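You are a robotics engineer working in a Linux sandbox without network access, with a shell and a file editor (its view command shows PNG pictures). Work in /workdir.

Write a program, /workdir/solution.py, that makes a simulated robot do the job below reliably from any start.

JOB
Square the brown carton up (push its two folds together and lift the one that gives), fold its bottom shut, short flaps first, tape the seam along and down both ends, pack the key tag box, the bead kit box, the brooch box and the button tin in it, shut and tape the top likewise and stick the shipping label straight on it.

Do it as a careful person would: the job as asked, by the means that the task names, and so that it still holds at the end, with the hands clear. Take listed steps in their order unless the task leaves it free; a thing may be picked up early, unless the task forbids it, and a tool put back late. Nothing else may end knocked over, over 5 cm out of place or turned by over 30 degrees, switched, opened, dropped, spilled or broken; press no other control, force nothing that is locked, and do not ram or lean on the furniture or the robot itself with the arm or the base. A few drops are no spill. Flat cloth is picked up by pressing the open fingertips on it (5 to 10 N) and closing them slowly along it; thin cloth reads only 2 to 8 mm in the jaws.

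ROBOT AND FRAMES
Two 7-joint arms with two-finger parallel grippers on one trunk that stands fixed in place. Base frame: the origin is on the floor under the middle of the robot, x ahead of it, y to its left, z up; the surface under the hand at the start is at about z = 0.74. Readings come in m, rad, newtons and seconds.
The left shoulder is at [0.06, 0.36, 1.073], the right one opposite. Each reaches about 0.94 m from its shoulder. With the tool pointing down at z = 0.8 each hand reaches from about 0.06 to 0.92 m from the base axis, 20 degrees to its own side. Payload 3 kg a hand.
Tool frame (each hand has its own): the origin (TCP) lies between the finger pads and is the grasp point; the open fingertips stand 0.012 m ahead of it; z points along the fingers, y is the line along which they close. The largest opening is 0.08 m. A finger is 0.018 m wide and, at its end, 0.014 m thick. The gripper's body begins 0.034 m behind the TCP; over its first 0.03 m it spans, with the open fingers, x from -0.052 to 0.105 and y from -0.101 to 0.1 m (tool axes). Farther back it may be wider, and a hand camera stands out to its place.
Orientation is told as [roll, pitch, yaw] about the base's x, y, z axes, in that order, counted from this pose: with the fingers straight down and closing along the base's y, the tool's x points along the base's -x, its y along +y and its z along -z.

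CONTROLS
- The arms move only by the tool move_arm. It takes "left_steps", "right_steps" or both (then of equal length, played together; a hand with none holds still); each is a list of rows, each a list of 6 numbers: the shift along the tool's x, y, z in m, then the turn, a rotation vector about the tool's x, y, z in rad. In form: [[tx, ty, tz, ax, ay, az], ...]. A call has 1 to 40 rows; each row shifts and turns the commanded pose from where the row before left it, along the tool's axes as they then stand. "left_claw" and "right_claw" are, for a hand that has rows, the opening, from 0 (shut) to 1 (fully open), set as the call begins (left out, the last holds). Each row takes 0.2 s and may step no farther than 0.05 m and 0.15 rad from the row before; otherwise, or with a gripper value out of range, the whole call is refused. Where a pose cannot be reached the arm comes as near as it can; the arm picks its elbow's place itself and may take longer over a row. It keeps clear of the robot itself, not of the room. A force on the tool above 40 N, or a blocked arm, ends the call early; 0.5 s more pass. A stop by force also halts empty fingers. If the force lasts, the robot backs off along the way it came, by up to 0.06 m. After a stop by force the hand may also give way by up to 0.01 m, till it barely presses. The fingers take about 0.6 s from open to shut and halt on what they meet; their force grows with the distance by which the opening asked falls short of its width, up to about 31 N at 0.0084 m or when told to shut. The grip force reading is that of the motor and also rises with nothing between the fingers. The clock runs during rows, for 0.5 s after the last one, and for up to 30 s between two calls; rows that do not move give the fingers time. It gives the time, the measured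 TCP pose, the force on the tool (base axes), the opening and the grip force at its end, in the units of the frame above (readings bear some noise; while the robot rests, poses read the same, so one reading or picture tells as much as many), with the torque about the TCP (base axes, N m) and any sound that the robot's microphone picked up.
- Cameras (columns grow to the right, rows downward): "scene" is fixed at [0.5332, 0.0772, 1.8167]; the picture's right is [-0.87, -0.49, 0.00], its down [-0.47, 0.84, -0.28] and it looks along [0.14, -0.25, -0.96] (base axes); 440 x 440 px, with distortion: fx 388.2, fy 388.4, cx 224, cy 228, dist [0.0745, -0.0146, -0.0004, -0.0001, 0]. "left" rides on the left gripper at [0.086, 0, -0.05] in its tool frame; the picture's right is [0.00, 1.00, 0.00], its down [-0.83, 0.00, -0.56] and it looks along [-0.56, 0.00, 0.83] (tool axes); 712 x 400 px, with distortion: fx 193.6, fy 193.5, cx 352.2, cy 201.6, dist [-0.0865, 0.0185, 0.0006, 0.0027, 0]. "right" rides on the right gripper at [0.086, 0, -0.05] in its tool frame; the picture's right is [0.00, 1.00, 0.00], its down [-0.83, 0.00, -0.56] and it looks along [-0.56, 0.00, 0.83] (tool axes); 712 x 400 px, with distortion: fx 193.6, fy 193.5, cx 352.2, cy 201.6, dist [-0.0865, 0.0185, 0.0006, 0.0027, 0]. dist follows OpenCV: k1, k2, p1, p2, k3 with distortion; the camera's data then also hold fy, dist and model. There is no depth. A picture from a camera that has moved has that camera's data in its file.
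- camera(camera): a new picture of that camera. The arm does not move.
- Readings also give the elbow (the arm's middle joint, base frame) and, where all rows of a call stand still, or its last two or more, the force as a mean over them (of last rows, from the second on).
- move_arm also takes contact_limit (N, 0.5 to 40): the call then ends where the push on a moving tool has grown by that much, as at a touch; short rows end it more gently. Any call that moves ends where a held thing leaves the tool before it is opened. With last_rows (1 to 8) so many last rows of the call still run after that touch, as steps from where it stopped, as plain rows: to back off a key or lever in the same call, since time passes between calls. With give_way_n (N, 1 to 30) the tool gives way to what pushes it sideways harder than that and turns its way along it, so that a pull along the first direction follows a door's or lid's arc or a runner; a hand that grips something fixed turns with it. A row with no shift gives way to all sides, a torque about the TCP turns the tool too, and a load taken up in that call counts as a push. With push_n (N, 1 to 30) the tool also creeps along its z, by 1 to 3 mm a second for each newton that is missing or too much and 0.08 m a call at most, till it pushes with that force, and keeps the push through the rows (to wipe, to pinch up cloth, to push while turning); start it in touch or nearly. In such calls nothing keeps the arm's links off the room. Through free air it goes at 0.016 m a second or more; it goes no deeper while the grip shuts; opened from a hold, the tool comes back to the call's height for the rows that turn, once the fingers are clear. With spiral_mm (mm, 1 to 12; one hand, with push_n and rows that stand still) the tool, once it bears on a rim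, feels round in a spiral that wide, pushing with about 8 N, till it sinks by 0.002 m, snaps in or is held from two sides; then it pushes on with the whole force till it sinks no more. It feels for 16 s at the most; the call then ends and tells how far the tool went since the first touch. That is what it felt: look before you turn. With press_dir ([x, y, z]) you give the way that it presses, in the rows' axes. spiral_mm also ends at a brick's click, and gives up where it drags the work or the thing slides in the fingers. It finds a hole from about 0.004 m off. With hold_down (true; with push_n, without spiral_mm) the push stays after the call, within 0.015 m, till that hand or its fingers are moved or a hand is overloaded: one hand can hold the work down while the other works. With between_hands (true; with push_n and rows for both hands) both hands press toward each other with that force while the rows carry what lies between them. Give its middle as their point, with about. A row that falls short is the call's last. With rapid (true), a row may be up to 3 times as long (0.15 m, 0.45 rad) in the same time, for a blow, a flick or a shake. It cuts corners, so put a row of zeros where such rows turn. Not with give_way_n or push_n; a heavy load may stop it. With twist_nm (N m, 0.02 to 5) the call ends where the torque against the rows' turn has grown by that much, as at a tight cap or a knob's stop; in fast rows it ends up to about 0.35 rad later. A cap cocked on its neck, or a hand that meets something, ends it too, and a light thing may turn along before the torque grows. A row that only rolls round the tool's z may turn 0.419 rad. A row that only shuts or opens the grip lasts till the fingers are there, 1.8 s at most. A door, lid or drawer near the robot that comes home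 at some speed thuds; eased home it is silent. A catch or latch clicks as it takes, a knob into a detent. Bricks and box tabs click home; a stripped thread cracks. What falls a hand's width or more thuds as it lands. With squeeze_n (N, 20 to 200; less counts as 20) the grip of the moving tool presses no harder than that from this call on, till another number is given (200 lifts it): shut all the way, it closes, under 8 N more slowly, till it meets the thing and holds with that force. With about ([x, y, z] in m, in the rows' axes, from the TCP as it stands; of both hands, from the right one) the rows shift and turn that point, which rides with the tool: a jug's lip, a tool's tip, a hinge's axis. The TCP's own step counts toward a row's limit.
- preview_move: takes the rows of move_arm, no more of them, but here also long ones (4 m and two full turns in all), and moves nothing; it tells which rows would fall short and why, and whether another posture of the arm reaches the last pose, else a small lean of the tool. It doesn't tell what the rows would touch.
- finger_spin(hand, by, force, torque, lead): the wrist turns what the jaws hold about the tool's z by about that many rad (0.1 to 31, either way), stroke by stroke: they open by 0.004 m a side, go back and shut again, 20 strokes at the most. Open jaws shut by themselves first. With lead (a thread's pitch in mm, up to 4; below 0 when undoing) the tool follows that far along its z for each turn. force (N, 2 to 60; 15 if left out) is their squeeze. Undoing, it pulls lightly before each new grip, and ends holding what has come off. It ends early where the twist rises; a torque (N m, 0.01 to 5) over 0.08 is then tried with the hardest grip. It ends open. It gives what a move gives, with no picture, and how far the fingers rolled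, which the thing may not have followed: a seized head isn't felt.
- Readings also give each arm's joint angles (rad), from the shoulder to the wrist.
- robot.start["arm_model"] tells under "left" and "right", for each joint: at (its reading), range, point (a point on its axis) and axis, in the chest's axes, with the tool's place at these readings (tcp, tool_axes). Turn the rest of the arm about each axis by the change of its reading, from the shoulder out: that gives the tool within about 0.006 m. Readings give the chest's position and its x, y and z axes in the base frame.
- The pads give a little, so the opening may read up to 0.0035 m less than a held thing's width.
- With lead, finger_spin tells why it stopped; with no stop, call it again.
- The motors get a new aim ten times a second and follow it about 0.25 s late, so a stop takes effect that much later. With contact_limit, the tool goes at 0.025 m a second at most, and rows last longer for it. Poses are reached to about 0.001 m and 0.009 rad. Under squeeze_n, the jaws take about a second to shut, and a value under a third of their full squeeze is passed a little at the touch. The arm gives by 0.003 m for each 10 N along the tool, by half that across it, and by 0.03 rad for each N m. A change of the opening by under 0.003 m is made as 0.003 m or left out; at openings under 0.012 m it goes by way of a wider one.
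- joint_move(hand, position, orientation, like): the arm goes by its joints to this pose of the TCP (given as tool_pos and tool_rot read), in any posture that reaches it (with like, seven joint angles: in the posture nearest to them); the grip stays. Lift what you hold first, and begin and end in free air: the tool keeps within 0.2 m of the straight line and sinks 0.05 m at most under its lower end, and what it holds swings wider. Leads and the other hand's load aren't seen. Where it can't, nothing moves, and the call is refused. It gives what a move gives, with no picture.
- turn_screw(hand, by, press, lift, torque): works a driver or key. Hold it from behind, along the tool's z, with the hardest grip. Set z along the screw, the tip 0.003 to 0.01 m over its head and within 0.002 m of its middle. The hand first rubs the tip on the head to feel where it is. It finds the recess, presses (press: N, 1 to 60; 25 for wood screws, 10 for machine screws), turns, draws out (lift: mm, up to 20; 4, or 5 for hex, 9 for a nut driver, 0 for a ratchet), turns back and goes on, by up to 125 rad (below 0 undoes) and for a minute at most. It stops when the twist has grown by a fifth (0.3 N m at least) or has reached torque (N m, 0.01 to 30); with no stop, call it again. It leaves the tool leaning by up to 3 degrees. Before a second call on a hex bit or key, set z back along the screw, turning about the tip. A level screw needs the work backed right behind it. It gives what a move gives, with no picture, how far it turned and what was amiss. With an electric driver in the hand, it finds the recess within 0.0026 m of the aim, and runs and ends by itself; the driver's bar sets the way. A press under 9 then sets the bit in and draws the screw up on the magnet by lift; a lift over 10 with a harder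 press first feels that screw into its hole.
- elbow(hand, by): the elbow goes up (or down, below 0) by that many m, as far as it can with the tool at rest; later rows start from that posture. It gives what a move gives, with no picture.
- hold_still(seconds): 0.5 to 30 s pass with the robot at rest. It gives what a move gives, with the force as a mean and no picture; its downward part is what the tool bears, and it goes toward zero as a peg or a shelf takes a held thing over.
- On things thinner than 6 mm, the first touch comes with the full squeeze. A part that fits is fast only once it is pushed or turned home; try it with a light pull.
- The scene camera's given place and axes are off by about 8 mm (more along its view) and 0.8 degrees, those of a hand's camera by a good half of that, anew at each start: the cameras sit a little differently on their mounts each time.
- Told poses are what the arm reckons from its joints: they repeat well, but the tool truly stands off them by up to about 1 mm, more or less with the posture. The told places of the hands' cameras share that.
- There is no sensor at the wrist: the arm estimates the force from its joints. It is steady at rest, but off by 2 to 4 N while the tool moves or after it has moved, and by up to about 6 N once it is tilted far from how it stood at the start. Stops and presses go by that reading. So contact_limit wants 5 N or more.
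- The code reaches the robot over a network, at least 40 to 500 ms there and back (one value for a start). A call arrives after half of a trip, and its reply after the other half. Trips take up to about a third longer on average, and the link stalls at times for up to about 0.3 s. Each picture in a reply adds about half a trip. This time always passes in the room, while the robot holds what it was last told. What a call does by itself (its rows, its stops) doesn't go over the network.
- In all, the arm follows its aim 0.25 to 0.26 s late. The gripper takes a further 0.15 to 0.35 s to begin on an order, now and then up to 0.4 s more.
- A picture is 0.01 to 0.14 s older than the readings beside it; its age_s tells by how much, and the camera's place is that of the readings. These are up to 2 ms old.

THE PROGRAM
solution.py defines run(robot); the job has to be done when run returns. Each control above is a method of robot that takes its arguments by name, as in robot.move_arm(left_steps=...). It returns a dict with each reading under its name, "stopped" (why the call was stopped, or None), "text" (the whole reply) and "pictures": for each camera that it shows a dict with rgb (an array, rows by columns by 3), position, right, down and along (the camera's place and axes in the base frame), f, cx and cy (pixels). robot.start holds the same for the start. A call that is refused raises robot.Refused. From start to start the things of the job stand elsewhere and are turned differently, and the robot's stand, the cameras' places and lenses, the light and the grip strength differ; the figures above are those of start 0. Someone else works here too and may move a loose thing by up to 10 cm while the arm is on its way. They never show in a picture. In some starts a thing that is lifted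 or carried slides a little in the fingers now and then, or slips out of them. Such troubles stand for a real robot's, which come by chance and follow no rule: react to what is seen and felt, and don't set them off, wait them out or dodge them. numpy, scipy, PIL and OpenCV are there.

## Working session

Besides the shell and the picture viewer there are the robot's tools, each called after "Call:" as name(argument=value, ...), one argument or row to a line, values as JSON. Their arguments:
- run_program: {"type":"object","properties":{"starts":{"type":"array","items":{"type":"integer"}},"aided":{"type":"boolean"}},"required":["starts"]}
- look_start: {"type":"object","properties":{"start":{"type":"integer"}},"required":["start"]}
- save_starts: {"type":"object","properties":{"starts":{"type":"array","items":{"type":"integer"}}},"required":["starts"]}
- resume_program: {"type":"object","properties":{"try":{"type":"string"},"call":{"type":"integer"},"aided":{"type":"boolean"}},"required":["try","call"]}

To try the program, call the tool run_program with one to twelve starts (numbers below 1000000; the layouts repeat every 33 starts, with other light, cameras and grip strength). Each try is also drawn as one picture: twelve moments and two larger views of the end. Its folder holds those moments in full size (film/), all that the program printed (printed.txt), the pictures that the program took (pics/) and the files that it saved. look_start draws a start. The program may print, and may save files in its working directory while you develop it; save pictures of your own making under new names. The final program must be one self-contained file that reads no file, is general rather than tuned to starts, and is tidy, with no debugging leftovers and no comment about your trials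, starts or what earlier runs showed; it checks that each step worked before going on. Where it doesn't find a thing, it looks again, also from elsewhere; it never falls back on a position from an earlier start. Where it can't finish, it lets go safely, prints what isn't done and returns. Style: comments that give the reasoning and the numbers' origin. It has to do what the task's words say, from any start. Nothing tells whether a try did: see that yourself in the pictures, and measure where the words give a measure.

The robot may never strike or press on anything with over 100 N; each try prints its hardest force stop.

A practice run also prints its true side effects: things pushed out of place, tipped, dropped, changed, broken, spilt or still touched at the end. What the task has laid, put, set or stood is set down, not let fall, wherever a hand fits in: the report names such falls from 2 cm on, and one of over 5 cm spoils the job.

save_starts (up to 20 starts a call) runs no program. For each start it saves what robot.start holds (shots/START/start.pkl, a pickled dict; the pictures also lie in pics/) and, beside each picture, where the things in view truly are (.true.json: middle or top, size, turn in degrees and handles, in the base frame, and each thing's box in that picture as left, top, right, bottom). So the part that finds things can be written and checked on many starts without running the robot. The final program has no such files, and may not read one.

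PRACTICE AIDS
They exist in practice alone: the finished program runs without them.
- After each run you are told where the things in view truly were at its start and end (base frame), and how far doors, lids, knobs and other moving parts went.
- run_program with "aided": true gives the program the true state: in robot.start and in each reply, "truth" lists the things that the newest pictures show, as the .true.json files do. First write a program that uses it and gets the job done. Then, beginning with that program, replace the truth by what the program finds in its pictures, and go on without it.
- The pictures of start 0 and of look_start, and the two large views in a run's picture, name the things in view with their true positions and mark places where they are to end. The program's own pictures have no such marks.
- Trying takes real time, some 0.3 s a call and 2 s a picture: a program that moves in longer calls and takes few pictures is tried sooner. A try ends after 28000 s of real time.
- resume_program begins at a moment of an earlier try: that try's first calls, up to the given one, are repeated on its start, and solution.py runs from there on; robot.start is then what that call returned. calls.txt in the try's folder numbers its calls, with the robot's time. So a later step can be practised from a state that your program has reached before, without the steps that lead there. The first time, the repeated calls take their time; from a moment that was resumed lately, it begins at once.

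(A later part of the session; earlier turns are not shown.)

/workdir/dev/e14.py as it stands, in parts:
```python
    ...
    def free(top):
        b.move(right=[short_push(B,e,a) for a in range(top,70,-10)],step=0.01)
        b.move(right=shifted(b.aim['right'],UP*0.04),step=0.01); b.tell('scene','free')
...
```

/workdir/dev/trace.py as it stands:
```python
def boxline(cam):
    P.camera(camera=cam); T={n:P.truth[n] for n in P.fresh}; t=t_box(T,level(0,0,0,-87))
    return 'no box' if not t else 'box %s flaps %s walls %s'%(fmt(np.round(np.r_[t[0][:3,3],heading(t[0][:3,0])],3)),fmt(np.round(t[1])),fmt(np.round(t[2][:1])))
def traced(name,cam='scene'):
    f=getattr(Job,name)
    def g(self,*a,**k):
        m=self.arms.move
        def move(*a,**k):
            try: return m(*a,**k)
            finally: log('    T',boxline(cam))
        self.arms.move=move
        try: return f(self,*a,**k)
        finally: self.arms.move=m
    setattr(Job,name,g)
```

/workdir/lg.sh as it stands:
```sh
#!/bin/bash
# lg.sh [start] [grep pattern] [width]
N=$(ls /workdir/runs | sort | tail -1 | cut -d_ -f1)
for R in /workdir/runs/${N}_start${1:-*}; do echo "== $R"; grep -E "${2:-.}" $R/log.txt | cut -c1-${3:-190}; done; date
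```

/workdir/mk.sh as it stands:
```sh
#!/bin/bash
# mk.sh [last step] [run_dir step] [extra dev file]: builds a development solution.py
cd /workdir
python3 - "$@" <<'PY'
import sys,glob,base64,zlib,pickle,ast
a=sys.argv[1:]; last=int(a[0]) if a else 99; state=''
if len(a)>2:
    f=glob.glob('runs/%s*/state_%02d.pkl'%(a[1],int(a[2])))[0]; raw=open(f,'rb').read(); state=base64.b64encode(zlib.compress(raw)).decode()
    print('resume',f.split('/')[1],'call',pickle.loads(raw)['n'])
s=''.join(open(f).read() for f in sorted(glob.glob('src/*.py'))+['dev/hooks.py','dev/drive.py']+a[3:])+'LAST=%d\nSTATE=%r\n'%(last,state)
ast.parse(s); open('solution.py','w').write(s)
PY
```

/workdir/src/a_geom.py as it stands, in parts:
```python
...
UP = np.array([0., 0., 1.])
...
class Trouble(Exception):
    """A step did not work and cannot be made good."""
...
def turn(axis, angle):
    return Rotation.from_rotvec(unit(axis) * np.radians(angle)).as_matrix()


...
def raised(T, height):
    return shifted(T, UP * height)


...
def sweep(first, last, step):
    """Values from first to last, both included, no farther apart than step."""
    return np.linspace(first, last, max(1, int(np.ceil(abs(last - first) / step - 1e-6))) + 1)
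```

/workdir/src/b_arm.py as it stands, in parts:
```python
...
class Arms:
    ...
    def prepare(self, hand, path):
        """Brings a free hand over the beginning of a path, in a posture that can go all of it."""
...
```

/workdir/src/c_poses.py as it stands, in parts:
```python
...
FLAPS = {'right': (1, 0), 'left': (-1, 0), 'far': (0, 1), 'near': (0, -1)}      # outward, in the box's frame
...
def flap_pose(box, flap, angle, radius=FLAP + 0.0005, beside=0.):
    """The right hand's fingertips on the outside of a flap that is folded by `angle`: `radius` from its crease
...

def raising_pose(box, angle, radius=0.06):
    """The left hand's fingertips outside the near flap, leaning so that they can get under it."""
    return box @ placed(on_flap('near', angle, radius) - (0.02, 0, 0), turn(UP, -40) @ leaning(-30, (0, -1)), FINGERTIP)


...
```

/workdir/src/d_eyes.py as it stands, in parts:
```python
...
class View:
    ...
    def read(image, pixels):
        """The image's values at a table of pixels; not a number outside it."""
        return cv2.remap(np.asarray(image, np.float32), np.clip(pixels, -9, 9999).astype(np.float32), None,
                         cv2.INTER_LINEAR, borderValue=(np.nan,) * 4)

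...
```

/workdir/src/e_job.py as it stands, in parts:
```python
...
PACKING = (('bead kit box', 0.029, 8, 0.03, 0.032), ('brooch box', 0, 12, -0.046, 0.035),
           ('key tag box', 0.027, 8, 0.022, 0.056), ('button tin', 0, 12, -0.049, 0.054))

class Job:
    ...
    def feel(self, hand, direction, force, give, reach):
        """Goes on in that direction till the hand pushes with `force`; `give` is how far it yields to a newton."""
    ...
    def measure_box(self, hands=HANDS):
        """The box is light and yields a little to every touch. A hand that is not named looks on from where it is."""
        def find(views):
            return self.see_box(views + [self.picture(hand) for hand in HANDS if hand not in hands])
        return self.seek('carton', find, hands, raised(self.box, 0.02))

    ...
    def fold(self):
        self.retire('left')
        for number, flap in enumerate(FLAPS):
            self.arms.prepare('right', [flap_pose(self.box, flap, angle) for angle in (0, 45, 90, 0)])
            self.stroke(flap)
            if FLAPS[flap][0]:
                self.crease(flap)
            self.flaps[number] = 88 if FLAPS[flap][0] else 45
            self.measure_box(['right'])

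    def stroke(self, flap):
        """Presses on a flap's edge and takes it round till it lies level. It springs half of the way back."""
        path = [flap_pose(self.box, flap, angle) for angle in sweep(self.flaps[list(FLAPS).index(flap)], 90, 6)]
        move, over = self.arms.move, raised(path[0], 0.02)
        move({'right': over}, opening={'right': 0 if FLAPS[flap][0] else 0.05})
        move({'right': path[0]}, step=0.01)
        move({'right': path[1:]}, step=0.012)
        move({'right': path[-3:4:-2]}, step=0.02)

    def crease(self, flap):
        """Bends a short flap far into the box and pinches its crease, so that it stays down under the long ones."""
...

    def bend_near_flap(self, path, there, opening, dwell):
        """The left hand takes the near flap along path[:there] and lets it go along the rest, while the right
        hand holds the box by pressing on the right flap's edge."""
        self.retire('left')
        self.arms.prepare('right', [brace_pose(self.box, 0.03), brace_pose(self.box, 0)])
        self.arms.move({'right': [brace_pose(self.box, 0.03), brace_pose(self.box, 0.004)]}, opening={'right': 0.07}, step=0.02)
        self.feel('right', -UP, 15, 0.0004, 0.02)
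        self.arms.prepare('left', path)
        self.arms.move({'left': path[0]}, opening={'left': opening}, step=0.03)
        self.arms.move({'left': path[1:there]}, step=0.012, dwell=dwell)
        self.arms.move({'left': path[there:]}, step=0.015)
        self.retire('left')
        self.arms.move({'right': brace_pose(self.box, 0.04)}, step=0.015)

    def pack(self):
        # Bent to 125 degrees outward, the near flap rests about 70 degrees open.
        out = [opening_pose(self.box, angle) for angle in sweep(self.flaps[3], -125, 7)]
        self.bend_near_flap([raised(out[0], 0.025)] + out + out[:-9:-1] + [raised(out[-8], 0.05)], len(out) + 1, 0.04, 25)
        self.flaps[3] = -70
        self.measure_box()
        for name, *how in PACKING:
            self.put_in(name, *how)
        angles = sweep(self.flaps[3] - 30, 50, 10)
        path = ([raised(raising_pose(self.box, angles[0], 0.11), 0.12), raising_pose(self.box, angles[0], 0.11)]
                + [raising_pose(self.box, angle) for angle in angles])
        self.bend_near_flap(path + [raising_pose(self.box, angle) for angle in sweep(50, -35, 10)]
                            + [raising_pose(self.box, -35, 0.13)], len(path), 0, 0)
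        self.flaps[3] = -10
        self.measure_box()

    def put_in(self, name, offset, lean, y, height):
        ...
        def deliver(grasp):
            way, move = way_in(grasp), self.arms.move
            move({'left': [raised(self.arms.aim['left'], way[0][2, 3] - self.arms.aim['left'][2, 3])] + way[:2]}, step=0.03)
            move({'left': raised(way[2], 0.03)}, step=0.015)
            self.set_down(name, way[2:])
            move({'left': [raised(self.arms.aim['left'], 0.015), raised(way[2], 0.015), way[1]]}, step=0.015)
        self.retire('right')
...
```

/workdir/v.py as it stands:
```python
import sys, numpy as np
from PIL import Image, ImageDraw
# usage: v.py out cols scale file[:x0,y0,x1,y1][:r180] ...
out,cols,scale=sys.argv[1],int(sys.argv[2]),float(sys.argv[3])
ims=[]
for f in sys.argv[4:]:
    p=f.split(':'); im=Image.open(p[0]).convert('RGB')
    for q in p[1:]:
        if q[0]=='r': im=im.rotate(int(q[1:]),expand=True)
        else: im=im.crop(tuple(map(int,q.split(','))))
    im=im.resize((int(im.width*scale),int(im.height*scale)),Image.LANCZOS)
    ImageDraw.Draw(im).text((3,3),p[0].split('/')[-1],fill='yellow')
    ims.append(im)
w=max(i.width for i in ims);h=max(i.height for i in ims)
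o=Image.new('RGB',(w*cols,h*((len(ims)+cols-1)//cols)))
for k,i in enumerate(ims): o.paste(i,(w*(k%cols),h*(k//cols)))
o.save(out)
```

View /workdir/runs/101_start0/film.png

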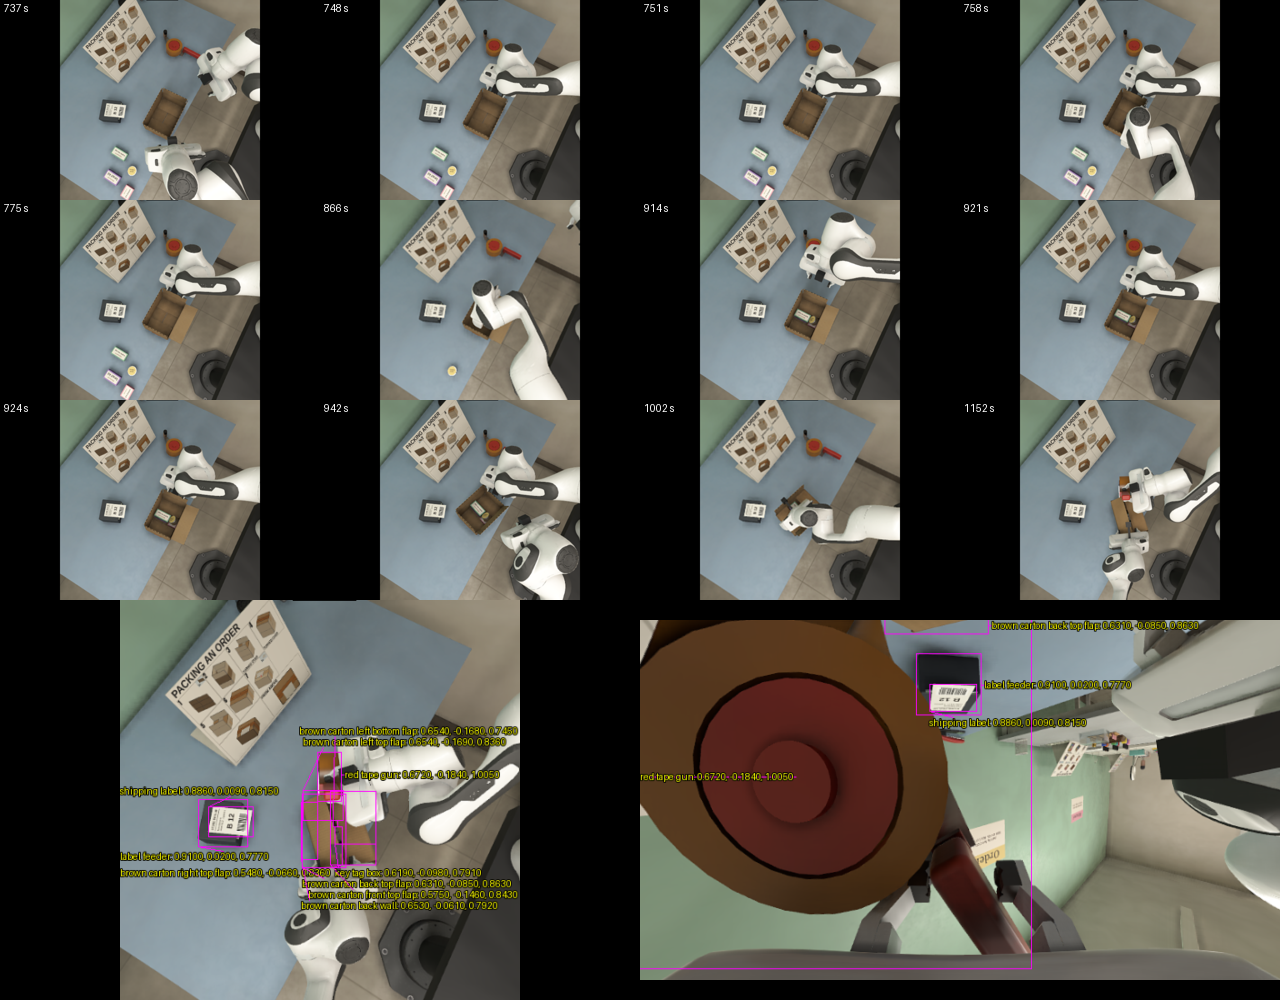

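```bash
cd /workdir && grep -B3 -A3 -E "rip|snap" runs/096_start0/log.txt | cut -c1-150 | head -50; ls runs/101_start0/pics/*.png | sed 's/.*\///' | tr '\n' ' ' | cut -c1-900
```

```text
#201 t397  R [0.791 -0.345 0.941] F[-1.8 -1.1 -5] w0.0221 
#202 t398  R [0.79 -0.344 0.942] F[0.9 -4.2 -4.9] w0.0221 
#203 t399  R [0.789 -0.344 0.942] F[2.3 -5.1 -4.7] w0.0221 
#204 t402  R [0.788 -0.343 0.989] F[0.6 -5.2 -6.7] w0.0221 >> heard: rip, rip
#205 t406  R [0.715 -0.245 1.113] F[-1.1 -1.5 -5.2] w0.0221 
#206 t407  R [0.715 -0.245 1.112] F[-0.8 -1.7 -5.4] w0.0221 
#207 t408  R [0.715 -0.245 1.109] F[-2.3 -1.4 -4.6] w0.0221 
#208 t410  R [0.715 -0.245 1.107] F[-1.3 -1.2 -3.1] w0.0221 >> heard: rip
#209 t411  R [0.715 -0.245 1.105] F[-0.9 -1.2 0.7] w0.0221 
#210 t412  R [0.715 -0.245 1.105] F[-1 -1.7 2.3] w0.0221 
#211 t415  R [0.645 -0.153 1.104] F[-0.4 -2.2 -2.3] w0.0221 >> heard: rip, rip
#212 t418  R [0.691 -0.212 1.2] F[-0.6 -1.2 -5.6] w0.0221 >> heard: snap
#213 t420  L [0.56 -0.04 1.005] F[-0.6 -0.1 -2.4] w0.0798 
#214 t426  L [0.435 0.32 1.16] F[1.4 -1.1 -1.7] w0.0798 
#215 t435  R [0.704 -0.513 1.056] F[-1.6 -0.6 -4.4] w0.0221 
--
#289 t579  R [0.804 -0.349 0.942] F[-1.5 -1.4 -6.8] w0.0221 
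#290 t580  R [0.801 -0.346 0.942] F[-2.1 -1.1 -5.9] w0.0221 
#291 t581  R [0.799 -0.343 0.942] F[-1.9 -1.6 -5.7] w0.0221 
#292 t582  R [0.797 -0.342 0.942] F[2 -3.6 -5.6] w0.0221 >> heard: rip
#293 t583  R [0.796 -0.342 0.941] F[3.3 -7.7 -4.7] w0.0221 
#294 t586  R [0.796 -0.34 0.988] F[2 -6.1 -6.6] w0.0221 >> heard: rip
#295 t591  R [0.722 -0.241 1.113] F[-2 -1.5 -4.7] w0.0221 
#296 t592  R [0.722 -0.241 1.113] F[-2 -1.2 -4.8] w0.0221 
#297 t593  R [0.722 -0.241 1.11] F[-1.6 -0.7 -5.7] w0.0221 
#298 t594  R [0.722 -0.241 1.106] F[-1.8 -1.2 -5.1] w0.0221 
#299 t596  R [0.722 -0.241 1.103] F[-1.4 -1.9 -4.2] w0.0221 
#300 t597  R [0.722 -0.242 1.102] F[-0.2 -1.5 1.8] w0.0221 >> heard: rip
#301 t600  R [0.652 -0.15 1.102] F[1 -2.8 2.2] w0.0221 >> heard: rip, rip
#302 t603  R [0.697 -0.209 1.201] F[-1.5 0 -4.9] w0.0221 >> heard: snap
#303 t605  L [0.565 -0.036 1.005] F[-0.3 0.6 -3.2] w0.0798 
#304 t611  L [0.435 0.32 1.16] F[-0.3 -1.3 -1.7] w0.0798 
#305 t620  R [0.705 -0.512 1.056] F[-0.9 -0.3 -4.2] w0.0221 
409_right.png 411_scene.png 413_scene.png 415_scene.png 417_scene.png 419_scene.png 421_scene.png 423_scene.png 425_scene.png 427_scene.png 429_scene.png 431_scene.png 434_scene.png 436_scene.png 438_scene.png 440_scene.png 442_scene.png 446_left.png 447_right.png 452_left.png 465_left.png 466_right.png 469_left.png 481_left.png 482_right.png 485_left.png 498_left.png 499_right.png 502_left.png 514_left.png 515_right.png 517_scene.png 519_scene.png 521_scene.png 523_scene.png 525_scene.png 527_scene.png 529_scene.png 531_scene.png 533_scene.png 535_scene.png 538_scene.png 540_scene.png 542_scene.png 544_scene.png 547_scene.png 549_scene.png 553_left.png 554_right.png 570_right.png 571_left.png 586_right.png 587_left.png 595_right.png 596_left.png 606_right.png 607_left.png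 621_left.png 622_right.png 627_right.png 654_scene.png 655_left.png 656_right.png 
```

```bash
cd /workdir && R=runs/101_start0/pics; python3 v.py tmp/a.png 3 2 $R/498_left.png:200,40,500,260 $R/514_left.png:200,40,500,260 $R/553_left.png:200,40,500,260 $R/606_right.png:200,40,500,260 $R/655_left.png:200,80,500,300 $R/654_scene.png:120,130,420,350
```

```text
(no output)
```

View /workdir/tmp/a.png

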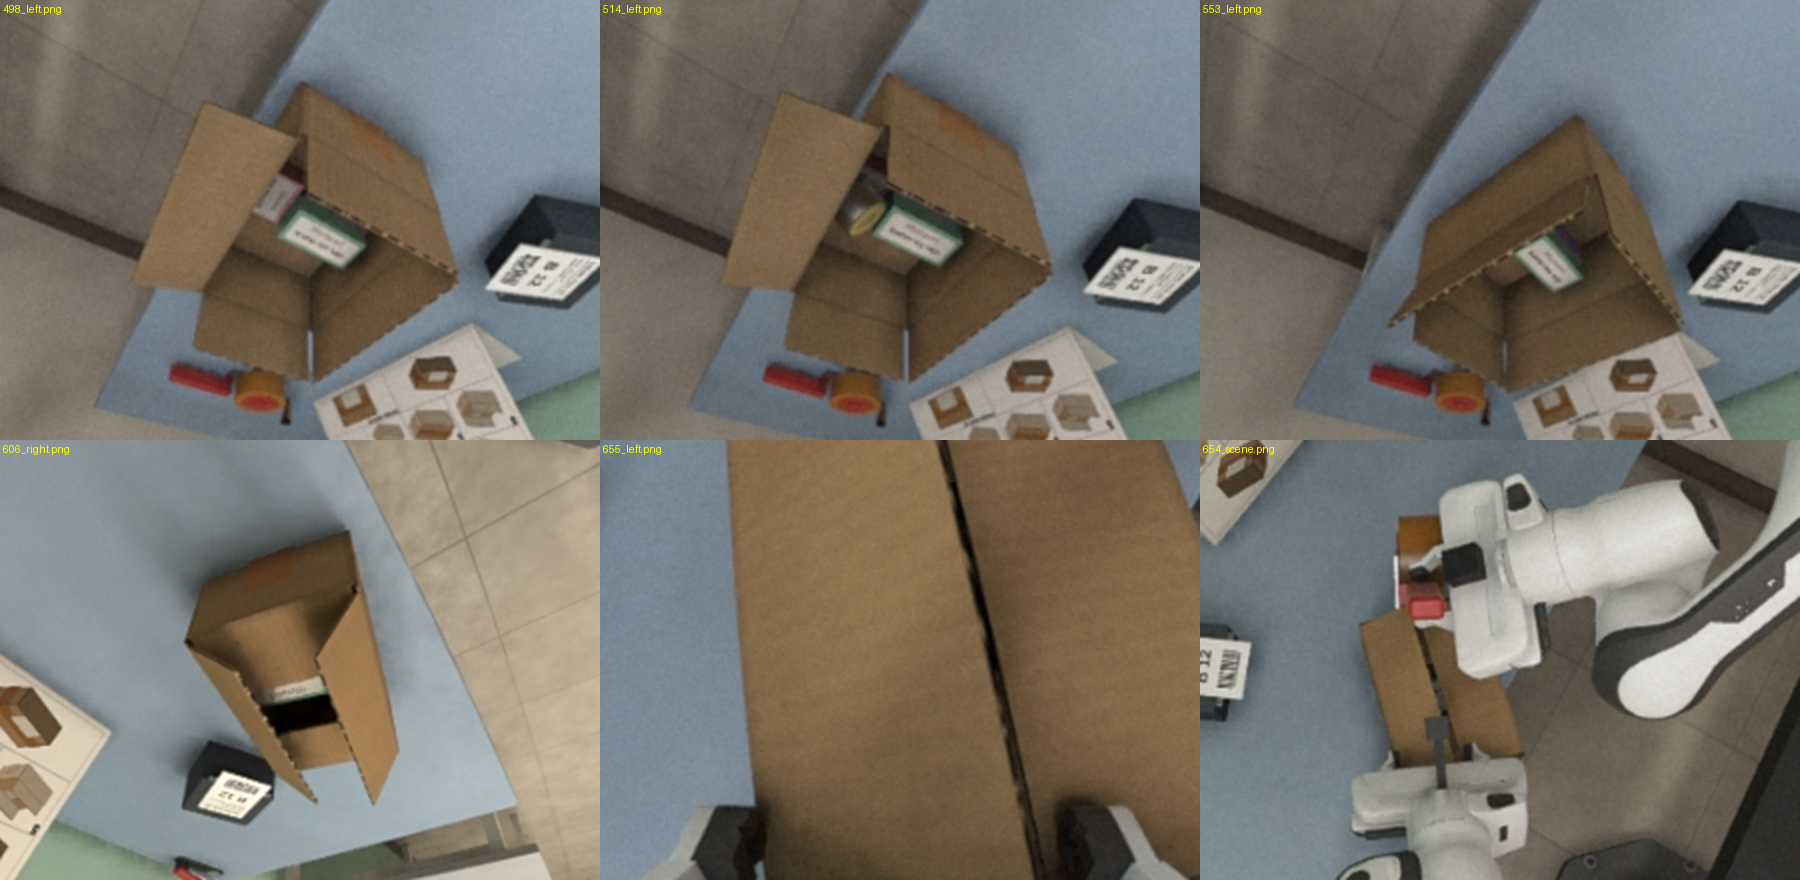

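```bash
cd /workdir && python3 - <<'E'
p='src/c_poses.py'; s=open(p).read()
s=s.replace("def raising_pose(box, angle, radius=0.06):","def raising_pose(box, angle, radius=0.064):")
s=s.replace("radius) - (0.02, 0, 0), turn(UP, -40)","radius), turn(UP, -40)")
open(p,'w').write(s)
p='src/e_job.py'; s=open(p).read()
s=s.replace("('key tag box', 0.027, 8, 0.022, 0.056), ('button tin', 0, 12, -0.049, 0.054))","('key tag box', 0.029, 8, 0.031, 0.056), ('button tin', 0, 12, -0.045, 0.054))")
s=s.replace("""            move({'left': [raised(self.arms.aim['left'], 0.015), raised(way[2], 0.015), way[1]]}, step=0.015)""",
"""            free = raised(self.arms.aim['left'], 0.015)
            move({'left': [free, raised(way[2], free[2, 3] - way[2][2, 3]), way[1]]}, step=0.015)""")
s=s.replace("self.feel('right', -UP, 15, 0.0004, 0.02)","self.feel('right', -UP, 20, 0.0004, 0.022)")
s=s.replace("self.arms.move({'left': path[1:there]}, step=0.012, dwell=dwell)","self.arms.move({'left': path[1:there]}, step=0.007, dwell=25)")
s=s.replace("def bend_near_flap(self, path, there, opening, dwell):","def bend_near_flap(self, path, there, opening):")
s=s.replace("len(out) + 1, 0.04, 25)","len(out) + 1, 0.04)")
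s=s.replace("angles = sweep(self.flaps[3] - 30, 50, 10)","angles = sweep(self.flaps[3] - 30, 10, 10)")
s=s.replace("for angle in sweep(50, -35, 10)]\n                            + [raising_pose(self.box, -35, 0.13)], len(path), 0, 0)","for angle in sweep(10, -40, 10)]\n                            + [raising_pose(self.box, -40, 0.13)], len(path), 0)")
s=s.replace("self.flaps[3] = -10","self.flaps[3] = -15")
s=s.replace("""        for number, flap in enumerate(FLAPS):
            self.arms.prepare('right', [flap_pose(self.box, flap, angle) for angle in (0, 45, 90, 0)])
            self.stroke(flap)
            if FLAPS[flap][0]:
                self.crease(flap)
            self.flaps[number] = 88 if FLAPS[flap][0] else 45
            self.measure_box(['right'])
""","""        for number, flap in enumerate(FLAPS):
            # The short flaps must lie under the long ones, and those must be alike, or pressing them shifts the box.
            rest, least = (88, 72) if FLAPS[flap][0] else (45, 38)
            for _ in range(4):
                if self.flaps[number] >= least:
                    break
                self.arms.prepare('right', [flap_pose(self.box, flap, angle) for angle in (0, 45, 90, 0)])
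                self.stroke(flap)
                if FLAPS[flap][0]:
                    self.crease(flap)
                self.flaps[number] = rest
                self.measure_box(['right'])
            else:
                raise Trouble('the %s flap does not stay down' % flap)
""")
s=s.replace("""        path = [flap_pose(self.box, flap, angle) for angle in sweep(self.flaps[list(FLAPS).index(flap)], 90, 6)]
""","""        first = self.flaps[list(FLAPS).index(flap)]
        path = [flap_pose(self.box, flap, angle) for angle in sweep(first, 90, 6)]
""")
s=s.replace("""        move({'right': path[1:]}, step=0.012)
        move({'right': path[-3:4:-2]}, step=0.02)""","""        # A flap that has been bent the other way needs time to take the new bend.
        move({'right': path[1:]}, step=0.012, dwell=20 * (abs(first) > 8))
        move({'right': [flap_pose(self.box, flap, angle) for angle in (78, 66, 54, 42, 30)]}, step=0.02)""")
open(p,'w').write(s)
E
cat > dev/q2.py <<'E'
traced('bend_near_flap','scene')
E
./mk.sh 10 098_start0 7 dev/trace.py dev/q2.py
```

```text
resume 098_start0 call 358
```

Call:
resume_program(
  try="098_start0",
  call=358,
  aided=true,
)

```text
start 0: the program ran to its end; ended at 1432 s after 372 calls; force stops 0; side effects: none; picture: runs/102_start0/film.png
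truly, at the start (base frame, m): brown carton middle [0.649, -0.188, 0.742], turned -71.0 degrees; key tag box middle [0.736, 0.196, 0.754], turned 87.0 degrees; brown carton inside top [0.607, -0.202, 0.818], turned -71.0 degrees; bead kit box middle [0.615, -0.005, 0.757], turned 81.0 degrees; brooch box middle [0.767, 0.011, 0.756], turned -52.0 degrees; button tin middle [0.624, 0.091, 0.754], turned 59.0 degrees; shipping label middle [0.886, 0.009, 0.815], turned -65.0 degrees; brown carton left bottom flap middle [0.557, -0.182, 0.748], turned to 0.0 degrees (shut 90.0, open 0.0); brown carton front bottom flap middle [0.565, -0.216, 0.742], turned to 0.0 degrees (shut 90.0, open 0.0); brown carton back bottom flap middle [0.613, -0.358, 0.751], turned to 0.0 degrees (shut 90.0, open 0.0); brown carton left wall middle [0.637, -0.154, 0.748], turned to 2.0 degrees (shut 90.0, open 0.0); brown carton back wall middle [0.697, -0.329, 0.751], turned to 178.0 degrees (shut 90.0, open 0.0); brown carton left top flap middle [0.718, -0.127, 0.748], turned to 0.0 degrees (shut 90.0, open 0.0); brown carton front top flap middle [0.733, -0.159, 0.742], turned to 0.0 degrees (shut 90.0, open 0.0); brown carton back top flap middle [0.781, -0.301, 0.751], turned to 0.0 degrees (shut 90.0, open 0.0); label feeder middle [0.91, 0.02, 0.777], turned -65.0 degrees
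truly, at the end (base frame, m): brown carton middle [0.683, -0.063, 0.792], turned -54.0 degrees; shipping label middle [0.886, 0.009, 0.815], turned -65.0 degrees; brown carton front top flap middle [0.652, -0.086, 0.843], turned to 90.3 degrees (shut 90.0, open 0.0); label feeder middle [0.91, 0.02, 0.777], turned -65.0 degrees; brown carton left top flap middle [0.578, -0.05, 0.839], turned to 90.0 degrees (shut 90.0, open 0.0); brown carton right top flap middle [0.665, -0.169, 0.839], turned to 90.0 degrees (shut 90.0, open 0.0); brown carton back top flap middle [0.59, -0.133, 0.843], turned to 90.3 degrees (shut 90.0, open 0.0); brown carton left wall middle [0.555, -0.019, 0.792], turned to 89.4 degrees (shut 90.0, open 0.0); brown carton right wall middle [0.687, -0.2, 0.792], turned to 89.4 degrees (shut 90.0, open 0.0); brown carton back wall middle [0.56, -0.155, 0.792], turned to 90.6 degrees (shut 90.0, open 0.0)
truly, parts that move: brown carton left bottom flap turns from 90 (shut) to 0 (open) degrees: 0 at the start, 0 to 89.9 on the way, 89.7 at the end; brown carton front bottom flap turns from 90 (shut) to 0 (open) degrees: 0 at the start, 0 to 90.2 on the way, 90 at the end; brown carton back bottom flap turns from 90 (shut) to 0 (open) degrees: 0 at the start, 0 to 90.2 on the way, 90 at the end; brown carton left wall turns from 90 (shut) to 0 (open) degrees: 2 at the start, 2 to 89.6 on the way, 89.4 at the end; brown carton back wall turns from 90 (shut) to 0 (open) degrees: 178 at the start, 90.4 to 178 on the way, 90.6 at the end; brown carton left top flap turns from 90 (shut) to 0 (open) degrees: 0 at the start, -0.9 to 143.7 on the way, 90 at the end; brown carton front top flap turns from 90 (shut) to 0 (open) degrees: 0 at the start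, -125.9 to 90.3 on the way, 90.3 at the end; brown carton back top flap turns from 90 (shut) to 0 (open) degrees: 0 at the start, -0.5 to 90.3 on the way, 90.3 at the end
FAILED labelling Trouble('the left hand fell short')
```

```bash
cd /workdir && ./lg.sh 0 "STEP|SEE|FAIL|DONE|>>|REF|T box|TRUTH" 170 | uniq
```

```text
== /workdir/runs/102_start0
STEP 7 packing call 358 t738 site [0.62 -0.11]
    T box [0.621 -0.111 0.792 -85.84] flaps [0 -0 -0 0] walls [90]
    T box [0.624 -0.111 0.792 -88] flaps [0 -0 -0 -126] walls [90]
    T box [0.624 -0.112 0.792 -86.878] flaps [0 -0 -0 -74] walls [90]
    T box [0.623 -0.112 0.792 -86.878] flaps [0 -0 -0 -74] walls [90]
    T box [0.623 -0.112 0.792 -86.359] flaps [0 -0 -0 -74] walls [90]
  SEE#398 box at [0.622 -0.112 -88.269] skew -1 flaps [3 5 -1 -75] e -0.8 -0.4 -1.9 s0.57 true z0.792 [0 -0 -0 -74] walls [90 90 90]
  SEE#403 good bead kit box at [0.704 0.321 -0.158] e -0.4 1.4 -0.2 s1.00
  SEE#416 box at [0.623 -0.111 -88.091] skew -0 flaps [4 1 -1 -75] e -0.5 0.3 -1.7 s0.66 true z0.792 [0 -0 -0 -74] walls [90 90]
  SEE#419 good brooch box at [0.593 0.342 -0.175] e 0.2 1.0 -0.2 s1.00
  SEE#432 box at [0.622 -0.111 -88.174] skew -1 flaps [4 2 -1 -75] e -0.2 0.2 -1.3 s0.65 true z0.792 [0 -0 -0 -74] walls [90 90]
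  SEE#435 good key tag box at [0.74 0.201 0.3] e 0.4 1.3 0.3 s0.97
  SEE#448 box at [0.622 -0.112 -88.171] skew -1 flaps [3 1 -1 -75] e -0.3 -0.1 -1.3 s0.66 true z0.792 [0 -0 -0 -74] walls [90 90]
  SEE#451 good button tin at [0.629 0.241 1.564] e -0.2 1.2 0.0 s1.00
  SEE#465 box at [0.622 -0.111 -87.987] skew -0 flaps [4 1 -1 -76] e -0.4 0.5 -1.1 s0.65 true z0.792 [0 -0 -0 -74] walls [90 90]
    T box [0.622 -0.112 0.792 -86.878] flaps [0 -0 -0 -74] walls [90]
    T box [0.622 -0.112 0.792 -86.878] flaps [-0 -0 -0 -74] walls [90]
    T box [0.622 -0.112 0.792 -86.878] flaps [-1 -0 -0 -74] walls [90]
    T box [0.642 -0.123 0.792 -95.194] flaps [12 -0 -0 3] walls [90]
    T box [0.642 -0.122 0.792 -94.72] flaps [12 -0 -0 -18] walls [89]
    T box [0.642 -0.122 0.792 -94.72] flaps [13 -0 -0 -18] walls [89]
    T box [0.64 -0.113 0.792 -94.677] flaps [1 -0 -0 -18] walls [89]
  SEE#505 box at [0.64 -0.113 -96.122] skew -2 flaps [5 7 -0 -16] e 0.2 0.2 -1.4 s0.72 true z0.792 [1 -0 -0 -18] walls [89 91 89]
STEP 8 folding the top call 505 t972 site [0.62 -0.11]
  SEE#522 box at [0.64 -0.11 -96.184] skew -1 flaps [88 5 -2 -17] e -0.9 -0.9 -1.0 s0.80 true z0.792 [85 -0 -0 -18] walls [89 91]
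  SEE#538 box at [0.637 -0.113 -96.606] skew -2 flaps [85 89 -3 -17] e -1.0 -1.9 -1.4 s0.83 true z0.792 [85 87 -0 -18] walls [89 91 89]
  SEE#547 box at [0.641 -0.112 -96.773] skew -2 flaps [83 87 46 -18] e -0.2 -1.2 -1.0 s0.80 true z0.792 [86 87 45 -18] walls [89 91 89]
  SEE#557 box at [0.641 -0.113 -96.947] skew -2 flaps [84 87 46 38] e -0.2 -1.0 -1.2 s0.81 true z0.792 [86 87 45 37] walls [89 91 89]
  SEE#566 box at [0.642 -0.113 -97.385] skew -2 flaps [84 87 46 40] e -0.2 -1.7 -1.6 s0.84 true z0.792 [86 87 45 39] walls [89 91 89]
STEP 9 taping the top call 566 t1104 site [0.62 -0.11]
  SEE#582 box at [0.619 -0.11 -52.343] skew -1 flaps [81 82 46 38] e -0.3 -0.4 -1.1 s0.68 true z0.792 [86 87 45 38] walls [89 91 89]
  SEE#588 gun at [0.771 -0.559 -0.339] e 0.5 2.1 0.7 s0.84
#604 t1182  R [0.798 -0.342 0.868] F[2.2 -4.2 -5.4] w0.0221 >> heard: rip
#605 t1183  R [0.797 -0.342 0.868] F[4.3 -6 -5.4] w0.0221 >> heard: snap, rip
#606 t1185  R [0.796 -0.342 0.915] F[3.8 -6.3 -6.4] w0.0221 >> heard: snap, rip, rip
#612 t1195  R [0.72 -0.241 1.029] F[-1.8 -2.2 -1] w0.0221 >> heard: rip
#614 t1200  R [0.649 -0.15 1.028] F[-0.4 -3.7 4.2] w0.0221 >> heard: rip, rip
#615 t1202  R [0.695 -0.209 1.128] F[-1 -1.6 -6.3] w0.0221 >> heard: snap
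  SEE#629 box at [0.62 -0.111 -52.67] skew -0 flaps [88 89 90 90] e 0.2 -1.7 -1.4 s0.81 true z0.792 [90 90 90 90] walls [89 91 89]
  SEE#644 box at [0.623 -0.111 -125.224] skew -2 flaps [88 91 94 92] e 1.0 0.4 -1.7 s0.71 true z0.792 [90 90 90 90] walls [89 91 89]
  SEE#660 box at [0.621 -0.109 -34.586] skew 1 flaps [89 89 93 90] e -0.0 0.3 -1.0 s0.72 true z0.792 [90 90 90 90] walls [89 91 89]
  SEE#675 box at [0.622 -0.11 -53.9] skew -1 flaps [88 90 92 93] e 0.4 -0.7 -1.2 s0.66 true z0.792 [90 90 90 90] walls [89 91 89]
  SEE#681 gun at [0.772 -0.558 0.642] e 0.1 1.4 0.6 s0.82
#697 t1362  R [0.794 -0.347 0.868] F[2.3 -4.1 -5.4] w0.0221 >> heard: rip
#698 t1364  R [0.792 -0.347 0.868] F[5.2 -7.7 -4] w0.0221 >> heard: snap, rip
#699 t1366  R [0.792 -0.346 0.914] F[2.4 -6 -6.4] w0.0221 >> heard: snap, rip, rip
#705 t1376  R [0.72 -0.244 1.029] F[0.8 -2.6 2.5] w0.0221 >> heard: rip
#706 t1380  R [0.65 -0.15 1.028] F[0.7 -4 1.9] w0.0221 >> heard: rip, rip
#707 t1383  R [0.695 -0.211 1.127] F[0.7 -1.7 -5.3] w0.0221 >> heard: snap
  SEE#721 box at [0.622 -0.11 -54.097] skew -0 flaps [88 89 90 90] e 0.4 -1.3 -1.0 s0.80 true z0.792 [90 90 90 90] walls [89 91 89]
STEP 10 labelling call 721 t1418 site [0.62 -0.11]
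FAILED labelling Trouble('the left hand fell short') move:283 < approach:928 < stick_label:1435 < run:1578
  TRUTH#728  btf=90 bw=91 ftf=90 ltf=90 lw=89 rtf=90 rw=89 carton [0.683, -0.063, 0.792] yaw -54.0 tilt 90
  TRUTH#729  btf=90 bw=91 ftf=90 ltf=90 lw=89 rtf=90 rw=89 carton [0.683, -0.063, 0.792] yaw -54.0 tilt 90
  TRUTH#730  btf=90 bw=91 ftf=90 ltf=90 lw=89 rtf=90 rw=89 carton [0.683, -0.063, 0.792] yaw -54.0 tilt 90
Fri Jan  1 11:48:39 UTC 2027
```

```bash
cd /workdir; R=runs/102_start0/pics; ls $R/*.png | sed 's/.*\///' | tail -16 | tr '\n' ' '; tail -12 runs/102_start0/log.txt | cut -c1-170; python3 v.py tmp/a.png 3 2.4 $(ls $R/*_right.png | tail -6 | sed 's/$/:220,50,480,260/')
```

```text
639_right.png 645_right.png 686_right.png 687_left.png 702_left.png 703_right.png 718_left.png 719_right.png 733_left.png 734_right.png 741_right.png 781_right.png 782_left.png 789_scene.png 790_left.png 791_right.png   SEE#721 box at [0.622 -0.11 -54.097] skew -0 flaps [88 89 90 90] e 0.4 -1.3 -1.0 s0.80 true z0.792 [90 90 90 90] walls [89 91 89]
STEP 10 labelling call 721 t1418 site [0.62 -0.11]
#722 t1419  R [0.517 -0.26 1.107] F[0.3 -1.1 -1.8] w0.0800 
#723 t1425 joint_move R [0.435 -0.54 1.16] F[-0.3 -1.3 -0.1] w0.0800 q[0.64 -0.93 -0.93 2.34 -0.41 1.3 -1] 
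#724 t1426  R [0.435 -0.54 1.16] F[-0.3 -0.8 0] w0.0800 
#725 t1426  L [0.435 0.32 1.161] F[1.4 0.1 -0.3] w0.0798 
#726 t1430 joint_move L [0.659 0.099 1.1] F[-0.8 0.9 -0.4] w0.0798 q[-0.42 1.61 2.13 1.55 -1.73 2.13 1.48] 
#727 t1432  L [0.793 0.036 1.028] F[0.4 -0.6 0.8] w0.0798 
FAILED labelling Trouble('the left hand fell short') move:283 < approach:928 < stick_label:1435 < run:1578
  TRUTH#728  btf=90 bw=91 ftf=90 ltf=90 lw=89 rtf=90 rw=89 carton [0.683, -0.063, 0.792] yaw -54.0 tilt 90
  TRUTH#729  btf=90 bw=91 ftf=90 ltf=90 lw=89 rtf=90 rw=89 carton [0.683, -0.063, 0.792] yaw -54.0 tilt 90
  TRUTH#730  btf=90 bw=91 ftf=90 ltf=90 lw=89 rtf=90 rw=89 carton [0.683, -0.063, 0.792] yaw -54.0 tilt 90
```

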